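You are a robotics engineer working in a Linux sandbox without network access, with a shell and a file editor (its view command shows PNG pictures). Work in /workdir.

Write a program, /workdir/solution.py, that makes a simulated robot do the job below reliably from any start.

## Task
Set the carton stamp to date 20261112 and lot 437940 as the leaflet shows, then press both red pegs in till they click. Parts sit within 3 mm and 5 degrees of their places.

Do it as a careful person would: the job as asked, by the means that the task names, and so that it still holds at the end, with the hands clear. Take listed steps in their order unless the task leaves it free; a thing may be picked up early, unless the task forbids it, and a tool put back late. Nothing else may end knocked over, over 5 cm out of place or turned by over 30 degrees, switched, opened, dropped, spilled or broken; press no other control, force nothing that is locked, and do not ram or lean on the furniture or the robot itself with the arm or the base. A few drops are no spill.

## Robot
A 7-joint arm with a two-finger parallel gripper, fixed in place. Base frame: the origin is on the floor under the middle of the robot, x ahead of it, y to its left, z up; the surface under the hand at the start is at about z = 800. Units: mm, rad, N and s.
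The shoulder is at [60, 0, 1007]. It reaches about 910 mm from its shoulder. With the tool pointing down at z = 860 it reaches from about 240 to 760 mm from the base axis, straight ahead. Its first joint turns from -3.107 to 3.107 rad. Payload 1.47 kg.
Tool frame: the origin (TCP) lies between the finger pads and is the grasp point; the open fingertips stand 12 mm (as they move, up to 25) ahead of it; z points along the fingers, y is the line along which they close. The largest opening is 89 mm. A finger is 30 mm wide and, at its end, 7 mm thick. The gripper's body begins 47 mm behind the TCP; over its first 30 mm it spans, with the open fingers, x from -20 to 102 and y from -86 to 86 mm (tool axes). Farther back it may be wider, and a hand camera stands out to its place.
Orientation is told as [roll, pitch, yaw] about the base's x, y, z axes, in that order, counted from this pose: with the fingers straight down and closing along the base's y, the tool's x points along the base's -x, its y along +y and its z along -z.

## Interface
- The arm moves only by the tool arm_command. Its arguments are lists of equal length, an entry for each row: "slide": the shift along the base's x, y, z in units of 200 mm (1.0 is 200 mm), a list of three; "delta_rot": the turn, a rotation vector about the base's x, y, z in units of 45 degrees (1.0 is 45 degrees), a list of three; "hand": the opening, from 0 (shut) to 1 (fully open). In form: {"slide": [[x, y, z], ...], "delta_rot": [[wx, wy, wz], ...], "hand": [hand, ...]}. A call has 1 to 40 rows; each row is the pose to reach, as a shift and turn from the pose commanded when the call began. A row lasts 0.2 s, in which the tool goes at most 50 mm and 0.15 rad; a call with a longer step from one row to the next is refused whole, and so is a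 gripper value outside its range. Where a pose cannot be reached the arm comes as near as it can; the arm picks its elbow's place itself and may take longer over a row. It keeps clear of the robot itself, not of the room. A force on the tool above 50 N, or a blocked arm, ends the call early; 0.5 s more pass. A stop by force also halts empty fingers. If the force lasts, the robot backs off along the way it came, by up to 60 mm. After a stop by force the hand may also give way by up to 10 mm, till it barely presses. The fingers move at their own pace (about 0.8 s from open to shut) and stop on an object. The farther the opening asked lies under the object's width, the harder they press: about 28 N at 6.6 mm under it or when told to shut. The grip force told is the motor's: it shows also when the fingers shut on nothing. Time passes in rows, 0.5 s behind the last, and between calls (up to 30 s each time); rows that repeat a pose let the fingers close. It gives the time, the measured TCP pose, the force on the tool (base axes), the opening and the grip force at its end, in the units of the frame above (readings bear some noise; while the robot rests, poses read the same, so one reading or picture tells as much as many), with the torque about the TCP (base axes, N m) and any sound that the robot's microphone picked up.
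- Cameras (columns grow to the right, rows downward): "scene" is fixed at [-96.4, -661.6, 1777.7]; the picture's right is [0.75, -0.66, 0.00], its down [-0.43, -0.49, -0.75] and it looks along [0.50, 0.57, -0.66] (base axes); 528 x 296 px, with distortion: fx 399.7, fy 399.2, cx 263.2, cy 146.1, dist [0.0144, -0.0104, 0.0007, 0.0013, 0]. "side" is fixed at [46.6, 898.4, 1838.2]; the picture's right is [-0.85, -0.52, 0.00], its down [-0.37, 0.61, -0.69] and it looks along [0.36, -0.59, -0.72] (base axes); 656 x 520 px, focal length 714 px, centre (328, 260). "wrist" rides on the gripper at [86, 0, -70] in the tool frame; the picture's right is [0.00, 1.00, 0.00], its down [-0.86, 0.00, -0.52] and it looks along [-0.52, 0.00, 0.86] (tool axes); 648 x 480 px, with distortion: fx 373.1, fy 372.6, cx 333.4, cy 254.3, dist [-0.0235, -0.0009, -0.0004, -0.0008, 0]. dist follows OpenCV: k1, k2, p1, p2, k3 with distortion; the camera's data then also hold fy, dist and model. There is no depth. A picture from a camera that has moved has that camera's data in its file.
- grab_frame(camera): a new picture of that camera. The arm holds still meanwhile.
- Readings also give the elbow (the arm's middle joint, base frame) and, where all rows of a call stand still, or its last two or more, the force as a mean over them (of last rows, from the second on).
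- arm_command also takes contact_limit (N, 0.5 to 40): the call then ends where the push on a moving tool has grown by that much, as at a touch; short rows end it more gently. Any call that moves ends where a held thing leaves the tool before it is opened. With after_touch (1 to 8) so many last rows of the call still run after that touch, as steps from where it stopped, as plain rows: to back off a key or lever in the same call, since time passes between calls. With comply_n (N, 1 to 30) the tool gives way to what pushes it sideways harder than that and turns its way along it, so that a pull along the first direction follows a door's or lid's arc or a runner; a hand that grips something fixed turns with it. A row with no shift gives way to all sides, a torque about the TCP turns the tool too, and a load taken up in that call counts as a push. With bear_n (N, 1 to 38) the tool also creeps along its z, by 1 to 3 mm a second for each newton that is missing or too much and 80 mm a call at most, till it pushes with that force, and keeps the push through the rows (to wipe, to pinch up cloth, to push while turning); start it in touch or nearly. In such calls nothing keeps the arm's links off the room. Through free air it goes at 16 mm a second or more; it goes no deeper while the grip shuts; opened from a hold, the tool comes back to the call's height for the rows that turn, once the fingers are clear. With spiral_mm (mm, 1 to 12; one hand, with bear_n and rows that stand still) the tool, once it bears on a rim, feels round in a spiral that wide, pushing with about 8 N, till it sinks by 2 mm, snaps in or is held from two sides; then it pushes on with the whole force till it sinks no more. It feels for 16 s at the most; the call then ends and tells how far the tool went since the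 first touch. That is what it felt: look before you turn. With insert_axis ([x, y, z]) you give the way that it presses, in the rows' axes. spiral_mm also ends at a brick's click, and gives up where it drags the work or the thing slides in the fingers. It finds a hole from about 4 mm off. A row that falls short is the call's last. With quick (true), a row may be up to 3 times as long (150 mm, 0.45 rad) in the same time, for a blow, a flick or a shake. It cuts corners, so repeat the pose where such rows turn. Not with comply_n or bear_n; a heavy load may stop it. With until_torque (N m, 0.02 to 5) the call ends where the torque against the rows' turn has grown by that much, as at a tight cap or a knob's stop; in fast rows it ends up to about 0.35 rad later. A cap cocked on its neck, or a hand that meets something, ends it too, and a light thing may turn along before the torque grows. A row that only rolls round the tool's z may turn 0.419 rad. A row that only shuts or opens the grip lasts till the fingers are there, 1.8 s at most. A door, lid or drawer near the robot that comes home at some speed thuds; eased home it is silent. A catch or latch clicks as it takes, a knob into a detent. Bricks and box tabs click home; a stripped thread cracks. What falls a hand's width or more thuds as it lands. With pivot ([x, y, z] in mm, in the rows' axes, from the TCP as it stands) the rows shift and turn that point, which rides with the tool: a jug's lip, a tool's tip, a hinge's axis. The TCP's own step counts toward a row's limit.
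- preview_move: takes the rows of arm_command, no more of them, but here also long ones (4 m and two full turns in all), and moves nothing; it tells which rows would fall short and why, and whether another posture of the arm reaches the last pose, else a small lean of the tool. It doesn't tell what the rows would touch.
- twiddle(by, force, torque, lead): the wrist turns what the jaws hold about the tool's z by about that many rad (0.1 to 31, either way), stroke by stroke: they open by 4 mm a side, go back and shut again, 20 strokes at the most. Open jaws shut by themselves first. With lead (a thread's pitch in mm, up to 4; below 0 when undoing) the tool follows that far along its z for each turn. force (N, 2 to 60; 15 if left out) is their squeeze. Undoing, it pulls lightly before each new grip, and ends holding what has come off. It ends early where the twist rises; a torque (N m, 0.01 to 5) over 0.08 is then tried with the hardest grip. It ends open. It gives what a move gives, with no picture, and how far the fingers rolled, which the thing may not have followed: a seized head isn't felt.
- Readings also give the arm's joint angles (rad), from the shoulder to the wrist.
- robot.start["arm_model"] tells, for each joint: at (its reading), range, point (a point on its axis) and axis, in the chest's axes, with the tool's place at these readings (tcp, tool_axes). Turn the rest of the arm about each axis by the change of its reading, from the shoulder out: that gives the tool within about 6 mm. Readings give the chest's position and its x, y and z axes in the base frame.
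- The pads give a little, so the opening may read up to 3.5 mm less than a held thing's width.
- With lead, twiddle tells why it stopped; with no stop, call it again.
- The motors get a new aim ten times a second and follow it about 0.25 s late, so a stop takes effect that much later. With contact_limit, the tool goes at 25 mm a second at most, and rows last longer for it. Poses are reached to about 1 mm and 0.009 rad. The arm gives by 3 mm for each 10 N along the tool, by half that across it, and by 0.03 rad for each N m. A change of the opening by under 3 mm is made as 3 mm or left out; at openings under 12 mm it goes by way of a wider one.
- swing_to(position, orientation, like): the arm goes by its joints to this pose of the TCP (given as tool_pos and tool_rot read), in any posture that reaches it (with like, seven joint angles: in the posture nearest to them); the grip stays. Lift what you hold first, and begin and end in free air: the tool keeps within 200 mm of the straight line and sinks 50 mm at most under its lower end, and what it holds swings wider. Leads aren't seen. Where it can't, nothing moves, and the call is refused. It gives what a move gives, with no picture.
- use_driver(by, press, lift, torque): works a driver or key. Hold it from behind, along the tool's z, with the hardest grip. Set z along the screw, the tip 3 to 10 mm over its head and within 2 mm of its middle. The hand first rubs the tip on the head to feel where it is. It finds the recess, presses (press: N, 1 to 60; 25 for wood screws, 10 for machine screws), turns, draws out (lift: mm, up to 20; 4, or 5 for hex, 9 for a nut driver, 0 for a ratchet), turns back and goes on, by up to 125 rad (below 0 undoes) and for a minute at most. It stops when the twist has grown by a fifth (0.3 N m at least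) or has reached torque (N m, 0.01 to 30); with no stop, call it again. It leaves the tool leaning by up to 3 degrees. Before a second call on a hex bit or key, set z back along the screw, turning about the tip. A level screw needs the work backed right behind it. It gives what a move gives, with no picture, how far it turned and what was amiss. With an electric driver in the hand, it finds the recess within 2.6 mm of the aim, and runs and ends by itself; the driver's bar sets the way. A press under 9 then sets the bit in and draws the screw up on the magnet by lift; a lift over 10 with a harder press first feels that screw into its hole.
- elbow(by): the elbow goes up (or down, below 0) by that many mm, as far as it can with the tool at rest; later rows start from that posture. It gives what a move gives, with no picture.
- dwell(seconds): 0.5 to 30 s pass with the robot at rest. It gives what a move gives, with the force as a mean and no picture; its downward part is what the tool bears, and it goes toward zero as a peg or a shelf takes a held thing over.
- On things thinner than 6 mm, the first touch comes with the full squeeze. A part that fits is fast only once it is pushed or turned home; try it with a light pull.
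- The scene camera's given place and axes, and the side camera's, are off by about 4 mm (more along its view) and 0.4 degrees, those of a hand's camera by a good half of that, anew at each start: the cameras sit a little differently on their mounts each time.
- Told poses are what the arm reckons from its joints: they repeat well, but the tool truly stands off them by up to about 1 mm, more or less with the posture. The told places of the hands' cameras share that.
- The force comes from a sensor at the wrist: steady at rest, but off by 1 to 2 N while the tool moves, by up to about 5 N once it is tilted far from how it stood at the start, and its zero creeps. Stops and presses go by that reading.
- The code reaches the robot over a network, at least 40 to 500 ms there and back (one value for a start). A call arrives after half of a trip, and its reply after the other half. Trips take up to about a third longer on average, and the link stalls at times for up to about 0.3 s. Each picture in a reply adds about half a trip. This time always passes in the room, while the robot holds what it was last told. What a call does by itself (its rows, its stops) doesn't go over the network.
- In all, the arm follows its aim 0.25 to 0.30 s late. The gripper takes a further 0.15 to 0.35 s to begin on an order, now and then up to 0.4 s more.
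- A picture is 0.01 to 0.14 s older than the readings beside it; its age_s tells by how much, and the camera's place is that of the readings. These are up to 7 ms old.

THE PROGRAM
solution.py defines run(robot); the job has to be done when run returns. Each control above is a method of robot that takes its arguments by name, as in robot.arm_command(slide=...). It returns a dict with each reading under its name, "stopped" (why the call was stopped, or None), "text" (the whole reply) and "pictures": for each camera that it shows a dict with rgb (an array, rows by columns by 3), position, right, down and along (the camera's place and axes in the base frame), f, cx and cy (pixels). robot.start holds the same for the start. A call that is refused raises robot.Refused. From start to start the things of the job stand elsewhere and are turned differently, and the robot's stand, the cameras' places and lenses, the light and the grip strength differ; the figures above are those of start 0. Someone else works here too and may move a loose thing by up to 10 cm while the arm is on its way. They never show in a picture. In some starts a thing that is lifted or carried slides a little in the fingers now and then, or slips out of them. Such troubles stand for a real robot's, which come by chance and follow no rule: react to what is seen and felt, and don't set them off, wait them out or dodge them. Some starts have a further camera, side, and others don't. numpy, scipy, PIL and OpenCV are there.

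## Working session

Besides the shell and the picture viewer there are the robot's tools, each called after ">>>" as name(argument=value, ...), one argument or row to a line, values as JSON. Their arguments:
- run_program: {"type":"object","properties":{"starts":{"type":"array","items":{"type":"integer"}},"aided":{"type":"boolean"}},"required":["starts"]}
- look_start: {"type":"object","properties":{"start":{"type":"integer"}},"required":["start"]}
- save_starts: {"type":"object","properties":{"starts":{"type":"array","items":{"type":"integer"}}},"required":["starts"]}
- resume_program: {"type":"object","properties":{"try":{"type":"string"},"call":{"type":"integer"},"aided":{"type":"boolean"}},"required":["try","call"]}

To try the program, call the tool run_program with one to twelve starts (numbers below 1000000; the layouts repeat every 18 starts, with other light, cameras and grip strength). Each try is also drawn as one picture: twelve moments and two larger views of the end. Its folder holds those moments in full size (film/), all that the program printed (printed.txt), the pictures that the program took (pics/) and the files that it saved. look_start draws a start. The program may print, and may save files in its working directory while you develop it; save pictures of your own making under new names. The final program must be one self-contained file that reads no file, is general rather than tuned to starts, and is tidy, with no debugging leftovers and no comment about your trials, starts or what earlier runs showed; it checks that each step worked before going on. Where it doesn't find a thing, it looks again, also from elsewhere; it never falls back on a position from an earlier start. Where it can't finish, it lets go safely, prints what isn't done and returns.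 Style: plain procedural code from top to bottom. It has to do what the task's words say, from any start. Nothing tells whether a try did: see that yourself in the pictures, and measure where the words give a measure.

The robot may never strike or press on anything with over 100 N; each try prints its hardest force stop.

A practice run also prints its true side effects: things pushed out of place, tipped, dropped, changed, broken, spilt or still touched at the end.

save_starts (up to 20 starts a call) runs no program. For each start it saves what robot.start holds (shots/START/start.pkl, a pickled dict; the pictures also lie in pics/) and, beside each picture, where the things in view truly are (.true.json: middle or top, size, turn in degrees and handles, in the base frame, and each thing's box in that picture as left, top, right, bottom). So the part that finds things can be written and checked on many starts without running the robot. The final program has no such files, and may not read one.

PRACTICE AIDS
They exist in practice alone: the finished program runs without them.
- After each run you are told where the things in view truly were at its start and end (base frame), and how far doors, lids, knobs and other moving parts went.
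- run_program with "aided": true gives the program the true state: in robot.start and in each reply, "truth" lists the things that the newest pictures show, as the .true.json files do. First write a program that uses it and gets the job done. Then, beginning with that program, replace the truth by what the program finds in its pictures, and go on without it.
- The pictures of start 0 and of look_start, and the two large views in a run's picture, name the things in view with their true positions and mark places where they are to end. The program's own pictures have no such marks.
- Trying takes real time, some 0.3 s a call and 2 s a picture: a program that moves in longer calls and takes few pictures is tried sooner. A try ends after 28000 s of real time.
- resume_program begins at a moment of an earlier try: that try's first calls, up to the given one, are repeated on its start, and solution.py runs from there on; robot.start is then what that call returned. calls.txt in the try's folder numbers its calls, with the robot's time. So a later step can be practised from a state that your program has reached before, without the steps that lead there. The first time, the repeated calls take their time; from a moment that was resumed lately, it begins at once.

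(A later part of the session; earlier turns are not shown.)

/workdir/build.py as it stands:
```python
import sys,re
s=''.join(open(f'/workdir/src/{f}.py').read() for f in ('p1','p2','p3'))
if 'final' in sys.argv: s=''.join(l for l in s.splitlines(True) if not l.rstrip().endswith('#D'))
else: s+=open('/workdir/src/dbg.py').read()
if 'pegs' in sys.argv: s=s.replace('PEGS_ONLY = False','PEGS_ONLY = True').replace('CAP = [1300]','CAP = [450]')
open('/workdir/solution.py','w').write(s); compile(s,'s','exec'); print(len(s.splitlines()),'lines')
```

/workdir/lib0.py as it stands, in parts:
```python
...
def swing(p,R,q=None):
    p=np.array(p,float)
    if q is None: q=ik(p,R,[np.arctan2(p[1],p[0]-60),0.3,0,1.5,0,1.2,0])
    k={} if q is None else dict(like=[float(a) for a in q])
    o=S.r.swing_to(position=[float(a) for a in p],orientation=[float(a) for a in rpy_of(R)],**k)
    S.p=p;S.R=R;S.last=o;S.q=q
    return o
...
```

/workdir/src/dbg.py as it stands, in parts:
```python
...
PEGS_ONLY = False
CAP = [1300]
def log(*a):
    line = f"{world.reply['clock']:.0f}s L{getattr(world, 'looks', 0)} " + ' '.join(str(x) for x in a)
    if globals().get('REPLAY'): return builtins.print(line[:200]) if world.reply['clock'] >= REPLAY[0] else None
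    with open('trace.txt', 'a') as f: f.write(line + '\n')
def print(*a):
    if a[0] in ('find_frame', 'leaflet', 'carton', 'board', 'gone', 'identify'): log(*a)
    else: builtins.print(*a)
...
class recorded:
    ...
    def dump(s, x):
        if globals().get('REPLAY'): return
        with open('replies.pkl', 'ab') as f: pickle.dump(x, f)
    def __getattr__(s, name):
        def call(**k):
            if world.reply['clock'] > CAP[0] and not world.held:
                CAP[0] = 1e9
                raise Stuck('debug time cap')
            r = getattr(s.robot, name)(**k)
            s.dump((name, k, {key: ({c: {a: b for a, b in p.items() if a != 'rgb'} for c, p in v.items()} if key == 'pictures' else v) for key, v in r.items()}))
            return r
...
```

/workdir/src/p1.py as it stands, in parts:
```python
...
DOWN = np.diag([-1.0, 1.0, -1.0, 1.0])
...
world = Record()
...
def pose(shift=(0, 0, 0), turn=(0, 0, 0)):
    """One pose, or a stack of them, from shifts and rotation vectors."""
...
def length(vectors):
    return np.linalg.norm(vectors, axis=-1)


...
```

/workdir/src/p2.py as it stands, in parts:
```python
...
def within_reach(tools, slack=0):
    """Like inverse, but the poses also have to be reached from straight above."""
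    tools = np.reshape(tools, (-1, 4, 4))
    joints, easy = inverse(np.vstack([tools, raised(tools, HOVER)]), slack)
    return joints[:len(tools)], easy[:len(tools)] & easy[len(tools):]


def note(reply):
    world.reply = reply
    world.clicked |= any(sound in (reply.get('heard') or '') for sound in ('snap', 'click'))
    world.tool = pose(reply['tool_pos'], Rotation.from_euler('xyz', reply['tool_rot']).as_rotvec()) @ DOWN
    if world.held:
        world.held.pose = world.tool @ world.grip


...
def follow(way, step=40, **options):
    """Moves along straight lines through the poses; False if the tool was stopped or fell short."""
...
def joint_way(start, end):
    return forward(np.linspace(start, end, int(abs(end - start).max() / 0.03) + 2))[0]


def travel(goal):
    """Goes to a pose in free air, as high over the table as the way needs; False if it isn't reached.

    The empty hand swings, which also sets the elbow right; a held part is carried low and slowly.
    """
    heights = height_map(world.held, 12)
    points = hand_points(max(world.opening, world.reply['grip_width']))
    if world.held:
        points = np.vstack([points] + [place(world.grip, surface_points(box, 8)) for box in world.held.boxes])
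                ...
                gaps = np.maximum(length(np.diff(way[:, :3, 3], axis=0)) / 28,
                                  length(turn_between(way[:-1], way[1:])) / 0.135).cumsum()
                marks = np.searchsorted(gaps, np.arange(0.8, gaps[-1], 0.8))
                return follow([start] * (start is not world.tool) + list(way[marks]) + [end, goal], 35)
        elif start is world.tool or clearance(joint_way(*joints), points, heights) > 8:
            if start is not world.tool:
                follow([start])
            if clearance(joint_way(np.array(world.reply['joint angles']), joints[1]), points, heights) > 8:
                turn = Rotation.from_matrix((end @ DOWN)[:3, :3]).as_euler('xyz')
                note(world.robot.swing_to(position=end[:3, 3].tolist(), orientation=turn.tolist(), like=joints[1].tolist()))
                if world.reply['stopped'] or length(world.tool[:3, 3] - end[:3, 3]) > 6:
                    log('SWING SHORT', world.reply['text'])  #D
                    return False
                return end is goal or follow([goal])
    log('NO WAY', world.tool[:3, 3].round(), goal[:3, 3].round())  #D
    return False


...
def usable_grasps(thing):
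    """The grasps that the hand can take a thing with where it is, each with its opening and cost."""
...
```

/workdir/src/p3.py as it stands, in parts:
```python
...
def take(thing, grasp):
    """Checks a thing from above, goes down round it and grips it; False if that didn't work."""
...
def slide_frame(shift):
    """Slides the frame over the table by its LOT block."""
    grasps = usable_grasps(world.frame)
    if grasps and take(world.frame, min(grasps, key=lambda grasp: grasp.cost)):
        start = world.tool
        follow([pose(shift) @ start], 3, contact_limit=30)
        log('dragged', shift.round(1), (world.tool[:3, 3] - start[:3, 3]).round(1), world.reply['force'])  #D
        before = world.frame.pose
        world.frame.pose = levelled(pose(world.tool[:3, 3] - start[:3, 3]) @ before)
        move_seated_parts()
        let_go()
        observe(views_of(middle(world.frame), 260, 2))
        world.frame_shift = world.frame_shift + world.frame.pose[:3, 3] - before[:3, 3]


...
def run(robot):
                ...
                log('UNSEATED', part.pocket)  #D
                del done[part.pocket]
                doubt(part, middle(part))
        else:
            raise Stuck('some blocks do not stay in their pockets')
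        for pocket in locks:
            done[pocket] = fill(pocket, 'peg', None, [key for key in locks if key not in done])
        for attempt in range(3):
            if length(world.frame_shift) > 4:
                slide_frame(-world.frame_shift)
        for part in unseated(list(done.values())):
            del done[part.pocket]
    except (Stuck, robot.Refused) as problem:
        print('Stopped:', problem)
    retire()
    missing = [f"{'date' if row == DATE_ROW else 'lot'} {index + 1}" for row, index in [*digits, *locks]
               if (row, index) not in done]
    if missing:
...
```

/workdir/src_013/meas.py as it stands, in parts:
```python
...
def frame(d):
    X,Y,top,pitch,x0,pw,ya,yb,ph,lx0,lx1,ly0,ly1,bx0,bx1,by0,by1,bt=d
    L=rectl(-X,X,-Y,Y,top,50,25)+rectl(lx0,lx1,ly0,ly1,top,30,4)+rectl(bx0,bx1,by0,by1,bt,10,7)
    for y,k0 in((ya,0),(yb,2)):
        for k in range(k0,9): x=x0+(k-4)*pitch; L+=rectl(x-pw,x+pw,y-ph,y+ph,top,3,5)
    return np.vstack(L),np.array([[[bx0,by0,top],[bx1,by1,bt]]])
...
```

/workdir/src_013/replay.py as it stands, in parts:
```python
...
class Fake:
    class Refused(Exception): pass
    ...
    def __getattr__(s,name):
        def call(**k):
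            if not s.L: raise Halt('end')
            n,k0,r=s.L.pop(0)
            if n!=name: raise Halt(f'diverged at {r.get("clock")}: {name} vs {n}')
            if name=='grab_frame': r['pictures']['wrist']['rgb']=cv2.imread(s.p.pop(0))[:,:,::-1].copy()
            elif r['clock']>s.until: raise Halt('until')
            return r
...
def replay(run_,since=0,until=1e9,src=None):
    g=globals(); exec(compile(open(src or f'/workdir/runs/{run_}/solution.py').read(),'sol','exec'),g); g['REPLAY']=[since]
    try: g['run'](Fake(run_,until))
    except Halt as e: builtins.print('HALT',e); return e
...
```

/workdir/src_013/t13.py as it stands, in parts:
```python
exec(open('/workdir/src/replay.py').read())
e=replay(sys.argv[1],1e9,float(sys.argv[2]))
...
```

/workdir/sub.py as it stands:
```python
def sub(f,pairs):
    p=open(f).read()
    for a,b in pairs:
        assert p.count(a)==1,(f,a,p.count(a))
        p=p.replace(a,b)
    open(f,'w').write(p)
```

View /workdir/runs/014_start12/film.png

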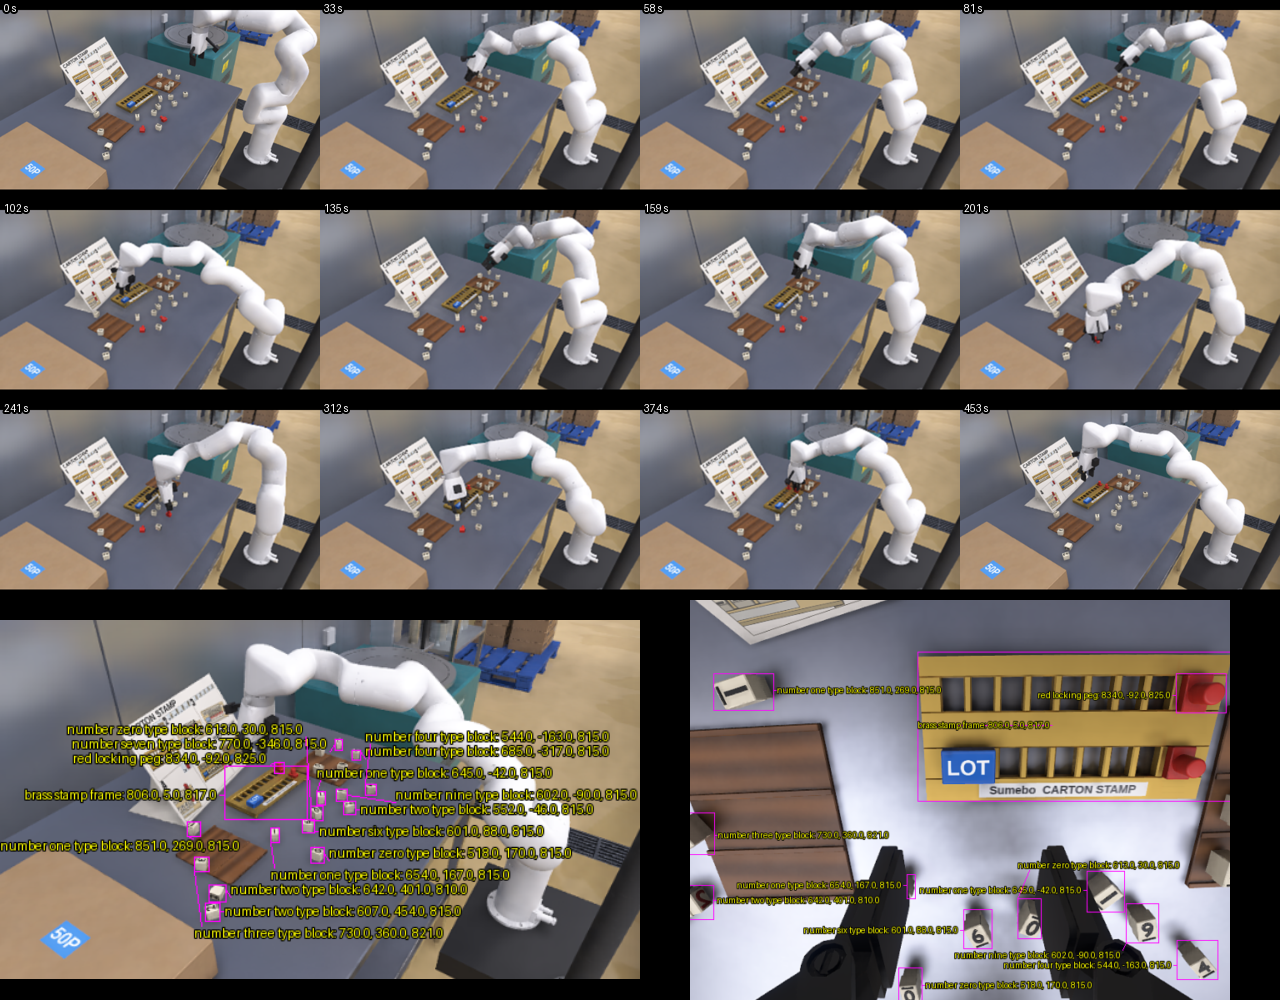

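```bash
cd /workdir && cat > src/t22.py <<'EOF'
import re,glob,sys,numpy as np
np.set_printoptions(suppress=True,precision=2)
V=r'\[([^\]]*)\]'
f=lambda s:np.array(s.replace(',',' ').split(),float)
for pat in sys.argv[1:]:
  rows=[]
  for d in sorted(glob.glob(f'/workdir/runs/{pat}/trace.txt')):
    cur=None; R=[]
    for l in open(d):
        m=re.search(r' in (\(.*?\)|peg|block) '+V+' '+V,l)
        if m: cur=dict(peg=m[1]=='peg' or ', 8)' in m[1],at=f(m[2]),first=f(m[3]),last=f(m[3]),n=0,sits=None); R.append(cur)
        m=re.search(r' (bear|spiral) '+V,l)
        if m and cur: cur['last']=f(m[2]); cur['n']+=1
        m=re.search(r' sits ([\d.]+) '+V,l)
        if m and cur and cur['sits'] is None: cur['sits']=f(m[2])
    rows+=R
  for peg in (0,1):
    R=[r for r in rows if r['peg']==peg and r['sits'] is not None]
    if not R: continue
    print(pat,'peg' if peg else 'block',len(R),'direct',sum(r['first'][2]<6.5 for r in R),'bear',sum(r['n']==1 for r in R),'spiral',sum(r['n']==2 for r in R))
    print('  sits',np.mean([r['sits'] for r in R],0),np.std([r['sits'] for r in R],0))
    for name,S in(('direct',[r for r in R if r['first'][2]<6.5]),('hit',[r for r in R if r['first'][2]>=6.5])):
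        if S: print('  ',name,'first',np.mean([r['first'] for r in S],0),np.std([r['first'] for r in S],0),'last',np.mean([r['last'] for r in S],0),np.std([r['last'] for r in S],0))
EOF
python3 src/t22.py '012*' '013*' '014*'
```

```text
012* block 147 direct 103 bear 12 spiral 33
  sits [-0.1   0.26  0.06] [0.27 0.26 0.38]
   direct first [-0.13  0.26 -0.04] [0.57 0.29 0.65] last [-0.13  0.26 -0.04] [0.57 0.29 0.62]
   hit first [-0.34  0.03 10.  ] [0.52 0.44 0.6 ] last [-1.05  0.15  0.08] [0.94 0.57 0.65]
012* peg 10 direct 0 bear 3 spiral 6
  sits [0.03 0.05 5.66] [0.3  0.62 1.44]
   hit first [-0.2   0.25  9.84] [0.34 0.32 1.56] last [-0.2   0.16  5.77] [0.48 0.62 1.13]
013* block 127 direct 101 bear 15 spiral 13
  sits [-0.1   0.21  0.03] [0.28 0.25 0.35]
   direct first [-0.15  0.25  0.  ] [0.61 0.29 0.72] last [-0.15  0.25  0.  ] [0.61 0.29 0.71]
   hit first [-0.31  0.18  9.65] [0.66 0.44 0.46] last [-0.71  0.12 -0.16] [1.18 0.42 1.42]
013* peg 12 direct 1 bear 6 spiral 4
  sits [0.11 0.08 5.17] [0.26 0.58 1.4 ]
   direct first [-0.1  0.7  4.8] [0. 0. 0.] last [-0.1  0.7  4.8] [0. 0. 0.]
   hit first [-0.11  0.55 10.5 ] [0.71 0.29 3.88] last [-0.39  0.24  6.22] [0.43 1.02 1.89]
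014* peg 15 direct 3 bear 7 spiral 8
  sits [0.02 0.68 0.05] [0.23 0.28 0.17]
   direct first [0.23 0.3  5.23] [0.4  0.37 0.56] last [0.57 0.47 4.53] [0.19 0.48 0.31]
   hit first [0.48 0.36 9.12] [0.59 0.42 0.92] last [0.77 0.61 4.27] [0.6  0.51 0.97]
```

```bash
cd /workdir && python3 - <<'EOF'
from sub import sub
sub('src/p2.py',[('''def travel(goal):''','''def swing(goal, joints):
    """Goes to a pose by the joints, or by rows along the same way where that is refused."""
    turn = Rotation.from_matrix((goal @ DOWN)[:3, :3]).as_euler('xyz')
    try:
        note(world.robot.swing_to(position=goal[:3, 3].tolist(), orientation=turn.tolist(), like=joints.tolist()))
    except world.robot.Refused:
        log('SWING REFUSED', world.tool[:3, 3].round(), goal[:3, 3].round(), world.reply['joint angles'], joints.round(2))  #D
        return follow([*joint_way(np.array(world.reply['joint angles']), joints)[3::3], goal])
    if world.reply['stopped'] or length(world.tool[:3, 3] - goal[:3, 3]) > 6: log('SWING SHORT', world.reply['text'])  #D
    return not world.reply['stopped'] and length(world.tool[:3, 3] - goal[:3, 3]) < 6


def travel(goal):'''),
('''                turn = Rotation.from_matrix((end @ DOWN)[:3, :3]).as_euler('xyz')
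                note(world.robot.swing_to(position=end[:3, 3].tolist(), orientation=turn.tolist(), like=joints[1].tolist()))
                if world.reply['stopped'] or length(world.tool[:3, 3] - end[:3, 3]) > 6:
                    log('SWING SHORT', world.reply['text'])  #D
                    return False
                return end is goal or follow([goal])
''','''                return swing(end, joints[1]) and (end is goal or follow([goal]))
''')])
sub('src/p3.py',[('''    grasps = usable_grasps(world.frame)
    if grasps and take(''','''    grasps = usable_grasps(world.frame)
    if grasps:
        reached = within_reach(pose(shift) @ world.frame.pose @ np.array([grasp.pose for grasp in grasps]))[1]
        grasps = [grasp for grasp, easy in zip(grasps, reached) if easy] or grasps
    if grasps and take('''),
("if length(world.frame_shift) > 4:\n                slide_frame(-world.frame_shift)","if length(world.frame_shift) > 20:\n                slide_frame(-0.85 * world.frame_shift)"),
])
s=open('src/dbg.py').read()
s=s.replace("            r = getattr(s.robot, name)(**k)\n","""            try: r = getattr(s.robot, name)(**k)
            except s.Refused:
                s.dump((name, k, {'refused': True, 'text': ''})); raise
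""").replace("CAP = [1300]","CAP = [1600]")
open('src/dbg.py','w').write(s)
s=open('build.py').read().replace("CAP = [1300]","CAP = [1600]"); open('build.py','w').write(s)
s=open('src/replay.py').read().replace("            if name=='grab_frame'","            if r.get('refused'): raise s.Refused()\n            if name=='grab_frame'"); open('src/replay.py','w').write(s)
EOF
python3 build.py; cat sm.sh
```

```text
1647 lines
#!/bin/bash
# summary of unusual events
for r in "${@:2}"; do echo "== $r  in:$(grep -c ' in (' runs/$1_start$r/trace.txt) bear:$(grep -c ' bear ' runs/$1_start$r/trace.txt) spiral:$(grep -c ' spiral ' runs/$1_start$r/trace.txt)"; grep -v " frame 0\.\| grip 0\| in (\| sits 0\.[5-9]\| gripped 0\.[3-9]\| take [0-9a-z]* 0\.[5-9].* True\| spiral \| bear \|find_frame\|leaflet\|carton\|board\| press \|new block\|new peg\|gone block None\|left the tool.*\[\|L13 frame\| parts \|SHORT None.*, 1[0-9]\.[0-9]\] \[\|SHORT None.*, [5-9]\.[0-9]\] \[" runs/$1_start$r/trace.txt | cut -c1-105 | sed 's/  */ /g; s/stopped in row.*//' ; done
```

>>> run_program(
  starts=[180,181,182,183,184,185,186,187,188,189],
)

```text
start 180: the program ran to its end; ended at 674 s after 430 calls; force stops 0; side effects: none; picture: runs/015_start180/film.png
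truly, at the start (base frame, mm): brass stamp frame middle [627.0, 40.0, 817.0], turned -90.0 degrees; number two type block middle [761.0, 261.0, 815.0], turned 150.0 degrees; number zero type block middle [570.0, 471.0, 815.0], turned -156.0 degrees; number two type block middle [719.0, 455.0, 815.0], turned 165.0 degrees; number six type block middle [487.0, -70.0, 815.0], turned -88.0 degrees; number one type block middle [761.0, 92.0, 815.0], turned 175.0 degrees; number one type block middle [490.0, 149.0, 815.0], turned -5.0 degrees; number one type block middle [719.0, 127.0, 815.0], turned 171.0 degrees; number two type block middle [390.0, 100.0, 815.0], turned 159.0 degrees; number four type block middle [427.0, -76.0, 815.0], turned 10.0 degrees; number three type block middle [426.0, 27.0, 815.0], turned -67.0 degrees; number seven type block middle [455.0, -268.0, 815.0], turned 6.0 degrees; number nine type block middle [500.0, -222.0, 815.0], turned 113.0 degrees; number four type block middle [537.0, -6.0, 815.0], turned -9.0 degrees; number zero type block middle [671.0, 408.0, 815.0], turned 165.0 degrees; red locking peg middle [470.0, 316.0, 810.0], turned -130.0 degrees
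truly, at the end (base frame, mm): brass stamp frame middle [627.0, 40.0, 817.0], turned -90.0 degrees; number two type block middle [658.0, 88.0, 820.0], turned -90.0 degrees; number zero type block middle [602.0, -31.0, 820.0], turned -90.0 degrees; number two type block middle [658.0, -32.0, 820.0], turned -90.0 degrees; number six type block middle [658.0, 64.0, 820.0], turned -90.0 degrees; number one type block middle [658.0, 17.0, 820.0], turned -90.0 degrees; number one type block middle [658.0, -8.0, 820.0], turned -90.0 degrees; number one type block middle [658.0, 41.0, 820.0], turned -90.0 degrees; number two type block middle [658.0, 136.0, 820.0], turned -90.0 degrees; number four type block middle [602.0, -8.0, 820.0], turned -90.0 degrees; number three type block middle [602.0, 65.0, 820.0], turned -90.0 degrees; number seven type block middle [602.0, 40.0, 820.0], turned -90.0 degrees; number nine type block middle [602.0, 17.0, 820.0], turned -90.0 degrees; number four type block middle [602.0, 88.0, 820.0], turned -90.0 degrees; number zero type block middle [658.0, 113.0, 820.0], turned -90.0 degrees; red locking peg middle [602.0, -56.0, 825.0], turned -90.0 degrees
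The stamp is set to date 20261112 and lot 437940, and both pegs have clicked.

start 181: the program ran to its end; ended at 688 s after 424 calls; force stops 0; side effects: none; picture: runs/015_start181/film.png
truly, at the start (base frame, mm): brass stamp frame middle [673.0, 10.0, 817.0], turned 86.0 degrees; number two type block middle [544.0, 119.0, 815.0], turned -2.0 degrees; number zero type block middle [447.0, 223.0, 815.0], turned 35.0 degrees; number two type block middle [549.0, 400.0, 815.0], turned -60.0 degrees; number six type block middle [681.0, -360.0, 815.0], turned 73.0 degrees; number one type block middle [558.0, 177.0, 815.0], turned 98.0 degrees; number one type block middle [471.0, 91.0, 815.0], turned 176.0 degrees; number one type block middle [690.0, 403.0, 815.0], turned 143.0 degrees; number two type block middle [823.0, 336.0, 815.0], turned 13.0 degrees; number four type block middle [572.0, -11.0, 815.0], turned -39.0 degrees; number three type block middle [510.0, 286.0, 815.0], turned -30.0 degrees; number seven type block middle [476.0, -145.0, 815.0], turned -21.0 degrees; number nine type block middle [570.0, 45.0, 815.0], turned 143.0 degrees; number four type block middle [497.0, 17.0, 815.0], turned 103.0 degrees; number zero type block middle [618.0, 253.0, 821.0], turned 86.0 degrees; red locking peg middle [402.0, 124.0, 810.0], turned -60.0 degrees
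truly, at the end (base frame, mm): brass stamp frame middle [673.0, 10.0, 817.0], turned 86.0 degrees; number two type block middle [636.0, -83.0, 820.0], turned 86.0 degrees; number zero type block middle [703.0, 80.0, 820.0], turned 86.0 degrees; number two type block middle [647.0, 84.0, 820.0], turned 86.0 degrees; number six type block middle [640.0, -12.0, 820.0], turned 86.0 degrees; number one type block middle [642.0, 12.0, 820.0], turned 86.0 degrees; number one type block middle [644.0, 36.0, 820.0], turned 86.0 degrees; number one type block middle [645.0, 60.0, 820.0], turned 86.0 degrees; number two type block middle [639.0, -35.0, 820.0], turned 86.0 degrees; number four type block middle [695.0, -39.0, 820.0], turned 86.0 degrees; number three type block middle [696.0, -15.0, 820.0], turned 86.0 degrees; number seven type block middle [698.0, 9.0, 820.0], turned 86.0 degrees; number nine type block middle [699.0, 33.0, 820.0], turned 86.0 degrees; number four type block middle [701.0, 56.0, 820.0], turned 86.0 degrees; number zero type block middle [637.0, -60.0, 820.0], turned 86.0 degrees; red locking peg middle [649.0, 108.0, 825.0], turned 85.0 degrees
The stamp is set to date 20261112 and lot 437940, and both pegs have clicked.

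start 182: the program ran to its end; ended at 684 s after 393 calls; force stops 0; side effects: none; picture: runs/015_start182/film.png
truly, at the start (base frame, mm): brass stamp frame middle [526.0, -59.0, 817.0], turned 3.0 degrees; number two type block middle [688.0, 133.0, 815.0], turned -147.0 degrees; number zero type block middle [597.0, 55.0, 815.0], turned -132.0 degrees; number two type block middle [352.0, 162.0, 815.0], turned 64.0 degrees; number six type block middle [495.0, -299.0, 815.0], turned 108.0 degrees; number one type block middle [729.0, 404.0, 815.0], turned -59.0 degrees; number one type block middle [594.0, 109.0, 815.0], turned -151.0 degrees; number one type block middle [686.0, 471.0, 815.0], turned 147.0 degrees; number two type block middle [576.0, 435.0, 815.0], turned -178.0 degrees; number four type block middle [644.0, -232.0, 821.0], turned -172.0 degrees; number three type block middle [522.0, 201.0, 815.0], turned 9.0 degrees; number seven type block middle [438.0, -193.0, 815.0], turned 75.0 degrees; number nine type block middle [717.0, -99.0, 815.0], turned 10.0 degrees; number four type block middle [664.0, 60.0, 815.0], turned -145.0 degrees; number zero type block middle [510.0, 89.0, 815.0], turned 158.0 degrees; red locking peg middle [414.0, 283.0, 810.0], turned 71.0 degrees
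truly, at the end (base frame, mm): brass stamp frame middle [526.0, -59.0, 817.0], turned 3.0 degrees; number two type block middle [441.0, 259.0, 815.0], turned 0.0 degrees; number zero type block middle [440.0, 170.0, 815.0], turned 0.0 degrees; number two type block middle [429.0, -33.0, 820.0], turned 3.0 degrees; number six type block middle [501.0, 111.0, 815.0], turned 0.0 degrees; number one type block middle [729.0, 404.0, 815.0], turned -59.0 degrees; number one type block middle [594.0, 109.0, 815.0], turned -151.0 degrees; number one type block middle [686.0, 471.0, 815.0], turned 147.0 degrees; number two type block middle [476.0, -31.0, 820.0], turned 3.0 degrees; number four type block middle [644.0, -232.0, 821.0], turned -172.0 degrees; number three type block middle [522.0, 201.0, 815.0], turned 9.0 degrees; number seven type block middle [438.0, -193.0, 815.0], turned 75.0 degrees; number nine type block middle [717.0, -99.0, 815.0], turned 10.0 degrees; number four type block middle [664.0, 60.0, 815.0], turned -145.0 degrees; number zero type block middle [452.0, -31.0, 820.0], turned 3.0 degrees; red locking peg middle [414.0, 283.0, 810.0], turned 71.0 degrees
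Stopped: the block 6 could not be set in
Not done, by row and pocket: date 4, date 5, date 6, date 7, date 8, lot 3, lot 4, lot 5, lot 6, lot 7, lot 8, date 9, lot 9

start 183: the program ran to its end; ended at 705 s after 439 calls; force stops 0; side effects: none; picture: runs/015_start183/film.png
truly, at the start (base frame, mm): brass stamp frame middle [637.0, 116.0, 817.0], turned -88.0 degrees; number two type block middle [734.0, 4.0, 815.0], turned 19.0 degrees; number zero type block middle [610.0, 479.0, 815.0], turned 11.0 degrees; number two type block middle [354.0, 292.0, 815.0], turned -91.0 degrees; number six type block middle [519.0, -139.0, 815.0], turned 79.0 degrees; number one type block middle [762.0, 140.0, 815.0], turned -103.0 degrees; number one type block middle [485.0, 219.0, 815.0], turned -6.0 degrees; number one type block middle [492.0, 78.0, 815.0], turned -52.0 degrees; number two type block middle [765.0, 194.0, 815.0], turned 120.0 degrees; number four type block middle [715.0, -217.0, 821.0], turned 66.0 degrees; number three type block middle [483.0, 328.0, 815.0], turned -34.0 degrees; number seven type block middle [422.0, -175.0, 815.0], turned 85.0 degrees; number nine type block middle [590.0, -64.0, 815.0], turned -89.0 degrees; number four type block middle [524.0, -19.0, 815.0], turned 41.0 degrees; number zero type block middle [790.0, 407.0, 815.0], turned 41.0 degrees; red locking peg middle [449.0, -13.0, 810.0], turned -6.0 degrees
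truly, at the end (base frame, mm): brass stamp frame middle [637.0, 116.0, 817.0], turned -88.0 degrees; number two type block middle [665.0, 212.0, 820.0], turned -89.0 degrees; number zero type block middle [666.0, 189.0, 820.0], turned -88.0 degrees; number two type block middle [670.0, 44.0, 820.0], turned -88.0 degrees; number six type block middle [667.0, 141.0, 820.0], turned -88.0 degrees; number one type block middle [668.0, 116.0, 820.0], turned -88.0 degrees; number one type block middle [670.0, 68.0, 820.0], turned -88.0 degrees; number one type block middle [669.0, 92.0, 820.0], turned -88.0 degrees; number two type block middle [667.0, 164.0, 820.0], turned -88.0 degrees; number four type block middle [614.0, 67.0, 820.0], turned -88.0 degrees; number three type block middle [612.0, 138.0, 820.0], turned -88.0 degrees; number seven type block middle [612.0, 114.0, 820.0], turned -88.0 degrees; number nine type block middle [613.0, 91.0, 820.0], turned -88.0 degrees; number four type block middle [611.0, 163.0, 820.0], turned -88.0 degrees; number zero type block middle [614.0, 42.0, 820.0], turned -88.0 degrees; red locking peg middle [616.0, 18.0, 826.0], turned -88.0 degrees
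The stamp is set to date 20261112 and lot 437940, and both pegs have clicked.

start 184: the program ran to its end; ended at 721 s after 401 calls; force stops 0; side effects: none; picture: runs/015_start184/film.png
truly, at the start (base frame, mm): brass stamp frame middle [370.0, 43.0, 817.0], turned -90.0 degrees; number two type block middle [683.0, 278.0, 815.0], turned 77.0 degrees; number zero type block middle [666.0, 125.0, 815.0], turned -10.0 degrees; number two type block middle [504.0, 275.0, 815.0], turned 0.0 degrees; number six type block middle [658.0, -31.0, 815.0], turned 26.0 degrees; number one type block middle [503.0, 207.0, 822.0], turned 40.0 degrees; number one type block middle [690.0, -131.0, 815.0], turned -163.0 degrees; number one type block middle [601.0, -39.0, 815.0], turned -131.0 degrees; number two type block middle [736.0, -82.0, 815.0], turned -154.0 degrees; number four type block middle [542.0, -24.0, 815.0], turned -153.0 degrees; number three type block middle [699.0, 344.0, 815.0], turned 99.0 degrees; number seven type block middle [684.0, -82.0, 815.0], turned -148.0 degrees; number nine type block middle [481.0, -127.0, 815.0], turned -11.0 degrees; number four type block middle [577.0, -161.0, 815.0], turned -43.0 degrees; number zero type block middle [739.0, 150.0, 815.0], turned 88.0 degrees; red locking peg middle [704.0, 24.0, 810.0], turned 87.0 degrees
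truly, at the end (base frame, mm): brass stamp frame middle [368.0, 43.0, 817.0], turned -91.0 degrees; number two type block middle [399.0, -29.0, 820.0], turned -91.0 degrees; number zero type block middle [400.0, 115.0, 820.0], turned -91.0 degrees; number two type block middle [400.0, 138.0, 820.0], turned -91.0 degrees; number six type block middle [400.0, 67.0, 820.0], turned -91.0 degrees; number one type block middle [399.0, 43.0, 820.0], turned -91.0 degrees; number one type block middle [399.0, -5.0, 820.0], turned -91.0 degrees; number one type block middle [399.0, 19.0, 820.0], turned -90.0 degrees; number two type block middle [400.0, 91.0, 820.0], turned -91.0 degrees; number four type block middle [344.0, 92.0, 820.0], turned -91.0 degrees; number three type block middle [344.0, 68.0, 820.0], turned -91.0 degrees; number seven type block middle [343.0, 43.0, 820.0], turned -91.0 degrees; number nine type block middle [343.0, 19.0, 820.0], turned -91.0 degrees; number four type block middle [343.0, -5.0, 820.0], turned -91.0 degrees; number zero type block middle [343.0, -29.0, 820.0], turned -92.0 degrees; red locking peg middle [398.0, -53.0, 825.0], turned -90.0 degrees
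The stamp is set to date 20261112 and lot 437940, and both pegs have clicked.

start 185: the program ran to its end; ended at 853 s after 463 calls; force stops 0; side effects: none; picture: runs/015_start185/film.png
truly, at the start (base frame, mm): brass stamp frame middle [609.0, -88.0, 817.0], turned -96.0 degrees; number two type block middle [824.0, 277.0, 815.0], turned -169.0 degrees; number zero type block middle [737.0, 200.0, 815.0], turned 60.0 degrees; number two type block middle [491.0, 5.0, 815.0], turned 97.0 degrees; number six type block middle [578.0, -411.0, 815.0], turned -79.0 degrees; number one type block middle [719.0, -153.0, 815.0], turned -58.0 degrees; number one type block middle [458.0, 73.0, 815.0], turned -1.0 degrees; number one type block middle [638.0, 362.0, 815.0], turned 54.0 degrees; number two type block middle [585.0, 335.0, 815.0], turned 54.0 degrees; number four type block middle [782.0, -332.0, 815.0], turned -134.0 degrees; number three type block middle [396.0, -142.0, 815.0], turned 101.0 degrees; number seven type block middle [431.0, -370.0, 815.0], turned -104.0 degrees; number nine type block middle [453.0, -444.0, 815.0], turned 145.0 degrees; number four type block middle [630.0, -435.0, 815.0], turned 117.0 degrees; number zero type block middle [600.0, 187.0, 821.0], turned 173.0 degrees; red locking peg middle [430.0, 278.0, 810.0], turned -21.0 degrees
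truly, at the end (base frame, mm): brass stamp frame middle [608.0, -88.0, 817.0], turned -97.0 degrees; number two type block middle [644.0, -44.0, 820.0], turned -97.0 degrees; number zero type block middle [574.0, -157.0, 820.0], turned -97.0 degrees; number two type block middle [650.0, 3.0, 820.0], turned -97.0 degrees; number six type block middle [641.0, -68.0, 820.0], turned -97.0 degrees; number one type block middle [638.0, -92.0, 820.0], turned -97.0 degrees; number one type block middle [636.0, -116.0, 820.0], turned -97.0 degrees; number one type block middle [632.0, -139.0, 820.0], turned -97.0 degrees; number two type block middle [630.0, -164.0, 820.0], turned -97.0 degrees; number four type block middle [577.0, -133.0, 820.0], turned -97.0 degrees; number three type block middle [585.0, -62.0, 820.0], turned -97.0 degrees; number seven type block middle [583.0, -85.0, 820.0], turned -97.0 degrees; number nine type block middle [580.0, -109.0, 820.0], turned -97.0 degrees; number four type block middle [588.0, -38.0, 820.0], turned -97.0 degrees; number zero type block middle [647.0, -21.0, 820.0], turned -97.0 degrees; red locking peg middle [571.0, -180.0, 826.0], turned -96.0 degrees
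The stamp is set to date 20261112 and lot 437940, and both pegs have clicked.

start 186: the program ran to its end; ended at 895 s after 521 calls; force stops 0; side effects: none; picture: runs/015_start186/film.png
truly, at the start (base frame, mm): brass stamp frame middle [623.0, 251.0, 817.0], turned -41.0 degrees; number two type block middle [727.0, 295.0, 815.0], turned -145.0 degrees; number zero type block middle [449.0, 180.0, 815.0], turned 164.0 degrees; number two type block middle [508.0, 360.0, 815.0], turned -126.0 degrees; number six type block middle [559.0, 12.0, 815.0], turned -147.0 degrees; number one type block middle [328.0, 503.0, 815.0], turned -26.0 degrees; number one type block middle [387.0, 555.0, 815.0], turned -139.0 degrees; number one type block middle [438.0, 596.0, 815.0], turned 139.0 degrees; number two type block middle [373.0, 204.0, 815.0], turned 17.0 degrees; number four type block middle [613.0, 451.0, 815.0], turned -65.0 degrees; number three type block middle [419.0, 248.0, 815.0], turned -64.0 degrees; number seven type block middle [551.0, 81.0, 815.0], turned 32.0 degrees; number nine type block middle [570.0, 163.0, 815.0], turned 90.0 degrees; number four type block middle [675.0, -69.0, 815.0], turned 88.0 degrees; number zero type block middle [643.0, 408.0, 815.0], turned 36.0 degrees; red locking peg middle [577.0, 546.0, 810.0], turned -39.0 degrees
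truly, at the end (base frame, mm): brass stamp frame middle [623.0, 251.0, 817.0], turned -41.0 degrees; number two type block middle [571.0, 337.0, 820.0], turned -41.0 degrees; number zero type block middle [449.0, 180.0, 815.0], turned 164.0 degrees; number two type block middle [508.0, 360.0, 815.0], turned -126.0 degrees; number six type block middle [680.0, 172.0, 828.0], turned -133.0 degrees; number one type block middle [328.0, 503.0, 815.0], turned -26.0 degrees; number one type block middle [387.0, 555.0, 815.0], turned -139.0 degrees; number one type block middle [438.0, 596.0, 815.0], turned 139.0 degrees; number two type block middle [607.0, 306.0, 820.0], turned -41.0 degrees; number four type block middle [613.0, 451.0, 815.0], turned -65.0 degrees; number three type block middle [419.0, 248.0, 815.0], turned -64.0 degrees; number seven type block middle [551.0, 81.0, 815.0], turned 32.0 degrees; number nine type block middle [577.0, 161.0, 815.0], turned 76.0 degrees; number four type block middle [675.0, -69.0, 815.0], turned 88.0 degrees; number zero type block middle [589.0, 322.0, 820.0], turned -41.0 degrees; red locking peg middle [577.0, 546.0, 810.0], turned -39.0 degrees
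Stopped: the block 6 could not be set in
Not done, by row and pocket: date 4, date 5, date 6, date 7, date 8, lot 3, lot 4, lot 5, lot 6, lot 7, lot 8, date 9, lot 9

start 187: the program ran to its end; ended at 1009 s after 515 calls; force stops 1, the hardest at 50 N; side effects: none; picture: runs/015_start187/film.png
truly, at the start (base frame, mm): brass stamp frame middle [581.0, 11.0, 817.0], turned -88.0 degrees; number two type block middle [474.0, -25.0, 815.0], turned 93.0 degrees; number zero type block middle [419.0, 236.0, 815.0], turned -105.0 degrees; number two type block middle [510.0, 173.0, 815.0], turned -162.0 degrees; number six type block middle [827.0, -224.0, 815.0], turned -139.0 degrees; number one type block middle [475.0, 418.0, 815.0], turned 102.0 degrees; number one type block middle [436.0, 161.0, 815.0], turned 36.0 degrees; number one type block middle [740.0, 435.0, 815.0], turned 43.0 degrees; number two type block middle [446.0, 81.0, 815.0], turned 45.0 degrees; number four type block middle [613.0, -368.0, 815.0], turned -21.0 degrees; number three type block middle [479.0, 288.0, 815.0], turned 89.0 degrees; number seven type block middle [678.0, -103.0, 815.0], turned -167.0 degrees; number nine type block middle [423.0, -77.0, 815.0], turned 114.0 degrees; number four type block middle [735.0, 14.0, 815.0], turned 18.0 degrees; number zero type block middle [382.0, 123.0, 815.0], turned -134.0 degrees; red locking peg middle [739.0, -51.0, 810.0], turned -73.0 degrees
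truly, at the end (base frame, mm): brass stamp frame middle [580.0, 11.0, 817.0], turned -88.0 degrees; number two type block middle [607.0, 108.0, 820.0], turned -88.0 degrees; number zero type block middle [557.0, -62.0, 820.0], turned -88.0 degrees; number two type block middle [613.0, -59.0, 820.0], turned -88.0 degrees; number six type block middle [610.0, 36.0, 820.0], turned -88.0 degrees; number one type block middle [612.0, -12.0, 820.0], turned -88.0 degrees; number one type block middle [611.0, 12.0, 820.0], turned -88.0 degrees; number one type block middle [613.0, -36.0, 820.0], turned -88.0 degrees; number two type block middle [609.0, 60.0, 820.0], turned -88.0 degrees; number four type block middle [556.0, -38.0, 820.0], turned -88.0 degrees; number three type block middle [554.0, 34.0, 820.0], turned -88.0 degrees; number seven type block middle [555.0, 11.0, 820.0], turned -88.0 degrees; number nine type block middle [555.0, -14.0, 820.0], turned -88.0 degrees; number four type block middle [553.0, 58.0, 820.0], turned -88.0 degrees; number zero type block middle [608.0, 84.0, 820.0], turned -88.0 degrees; red locking peg middle [614.0, -84.0, 826.0], turned -88.0 degrees
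The stamp is set to date 20261112 and lot 437940, and both pegs have clicked.

start 188: the program ran to its end; ended at 909 s after 521 calls; force stops 1, the hardest at 50 N; side effects: none; picture: runs/015_start188/film.png
truly, at the start (base frame, mm): brass stamp frame middle [628.0, 114.0, 817.0], turned -89.0 degrees; number two type block middle [597.0, 543.0, 815.0], turned -161.0 degrees; number zero type block middle [691.0, 508.0, 815.0], turned 44.0 degrees; number two type block middle [364.0, 236.0, 815.0], turned 24.0 degrees; number six type block middle [772.0, 51.0, 815.0], turned -180.0 degrees; number one type block middle [532.0, 110.0, 815.0], turned 85.0 degrees; number one type block middle [683.0, 277.0, 815.0], turned 94.0 degrees; number one type block middle [727.0, 236.0, 815.0], turned -104.0 degrees; number two type block middle [501.0, 294.0, 815.0], turned -50.0 degrees; number four type block middle [462.0, -50.0, 815.0], turned -175.0 degrees; number three type block middle [502.0, 394.0, 810.0], turned -147.0 degrees; number seven type block middle [434.0, 23.0, 815.0], turned -48.0 degrees; number nine type block middle [732.0, 185.0, 815.0], turned -173.0 degrees; number four type block middle [773.0, -168.0, 815.0], turned -11.0 degrees; number zero type block middle [460.0, 432.0, 815.0], turned 134.0 degrees; red locking peg middle [413.0, 152.0, 810.0], turned -179.0 degrees
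truly, at the end (base frame, mm): brass stamp frame middle [627.0, 114.0, 817.0], turned -89.0 degrees; number two type block middle [659.0, 43.0, 820.0], turned -89.0 degrees; number zero type block middle [604.0, 42.0, 820.0], turned -90.0 degrees; number two type block middle [658.0, 163.0, 820.0], turned -89.0 degrees; number six type block middle [658.0, 138.0, 820.0], turned -89.0 degrees; number one type block middle [658.0, 115.0, 820.0], turned -89.0 degrees; number one type block middle [659.0, 66.0, 820.0], turned -89.0 degrees; number one type block middle [659.0, 91.0, 820.0], turned -89.0 degrees; number two type block middle [657.0, 211.0, 820.0], turned -89.0 degrees; number four type block middle [602.0, 162.0, 820.0], turned -89.0 degrees; number three type block middle [602.0, 137.0, 820.0], turned -89.0 degrees; number seven type block middle [603.0, 114.0, 820.0], turned -89.0 degrees; number nine type block middle [603.0, 90.0, 820.0], turned -89.0 degrees; number four type block middle [603.0, 66.0, 820.0], turned -89.0 degrees; number zero type block middle [657.0, 187.0, 820.0], turned -89.0 degrees; red locking peg middle [604.0, 18.0, 825.0], turned -90.0 degrees
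The stamp is set to date 20261112 and lot 437940, and both pegs have clicked.

start 189: the program ran to its end; ended at 701 s after 474 calls; force stops 1, the hardest at 51 N; side effects: none; picture: runs/015_start189/film.png
truly, at the start (base frame, mm): brass stamp frame middle [565.0, 316.0, 817.0], turned -43.0 degrees; number two type block middle [374.0, 290.0, 815.0], turned 139.0 degrees; number zero type block middle [219.0, 381.0, 815.0], turned 10.0 degrees; number two type block middle [253.0, 451.0, 815.0], turned 96.0 degrees; number six type block middle [766.0, -11.0, 815.0], turned 123.0 degrees; number one type block middle [371.0, 372.0, 815.0], turned -91.0 degrees; number one type block middle [164.0, 480.0, 815.0], turned 119.0 degrees; number one type block middle [560.0, 484.0, 815.0], turned 78.0 degrees; number two type block middle [454.0, 280.0, 815.0], turned -86.0 degrees; number four type block middle [624.0, 445.0, 815.0], turned 67.0 degrees; number three type block middle [492.0, 487.0, 810.0], turned -39.0 degrees; number seven type block middle [484.0, 177.0, 815.0], turned 160.0 degrees; number nine type block middle [486.0, 110.0, 815.0], turned 171.0 degrees; number four type block middle [863.0, 296.0, 815.0], turned 122.0 degrees; number zero type block middle [446.0, 647.0, 815.0], turned 124.0 degrees; red locking peg middle [434.0, 214.0, 810.0], turned 8.0 degrees
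truly, at the end (base frame, mm): brass stamp frame middle [565.0, 316.0, 817.0], turned -43.0 degrees; number two type block middle [550.0, 371.0, 820.0], turned -43.0 degrees; number zero type block middle [601.0, 248.0, 820.0], turned -43.0 degrees; number two type block middle [638.0, 289.0, 820.0], turned -43.0 degrees; number six type block middle [568.0, 354.0, 820.0], turned -43.0 degrees; number one type block middle [586.0, 338.0, 820.0], turned -43.0 degrees; number one type block middle [603.0, 322.0, 820.0], turned -42.0 degrees; number one type block middle [621.0, 305.0, 820.0], turned -43.0 degrees; number two type block middle [515.0, 403.0, 820.0], turned -43.0 degrees; number four type block middle [512.0, 330.0, 820.0], turned -43.0 degrees; number three type block middle [530.0, 313.0, 820.0], turned -43.0 degrees; number seven type block middle [548.0, 297.0, 820.0], turned -43.0 degrees; number nine type block middle [565.0, 281.0, 820.0], turned -43.0 degrees; number four type block middle [584.0, 265.0, 820.0], turned -43.0 degrees; number zero type block middle [533.0, 387.0, 820.0], turned -43.0 degrees; red locking peg middle [618.0, 232.0, 826.0], turned -43.0 degrees
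The stamp is set to date 20261112 and lot 437940, and both pegs have clicked.
```

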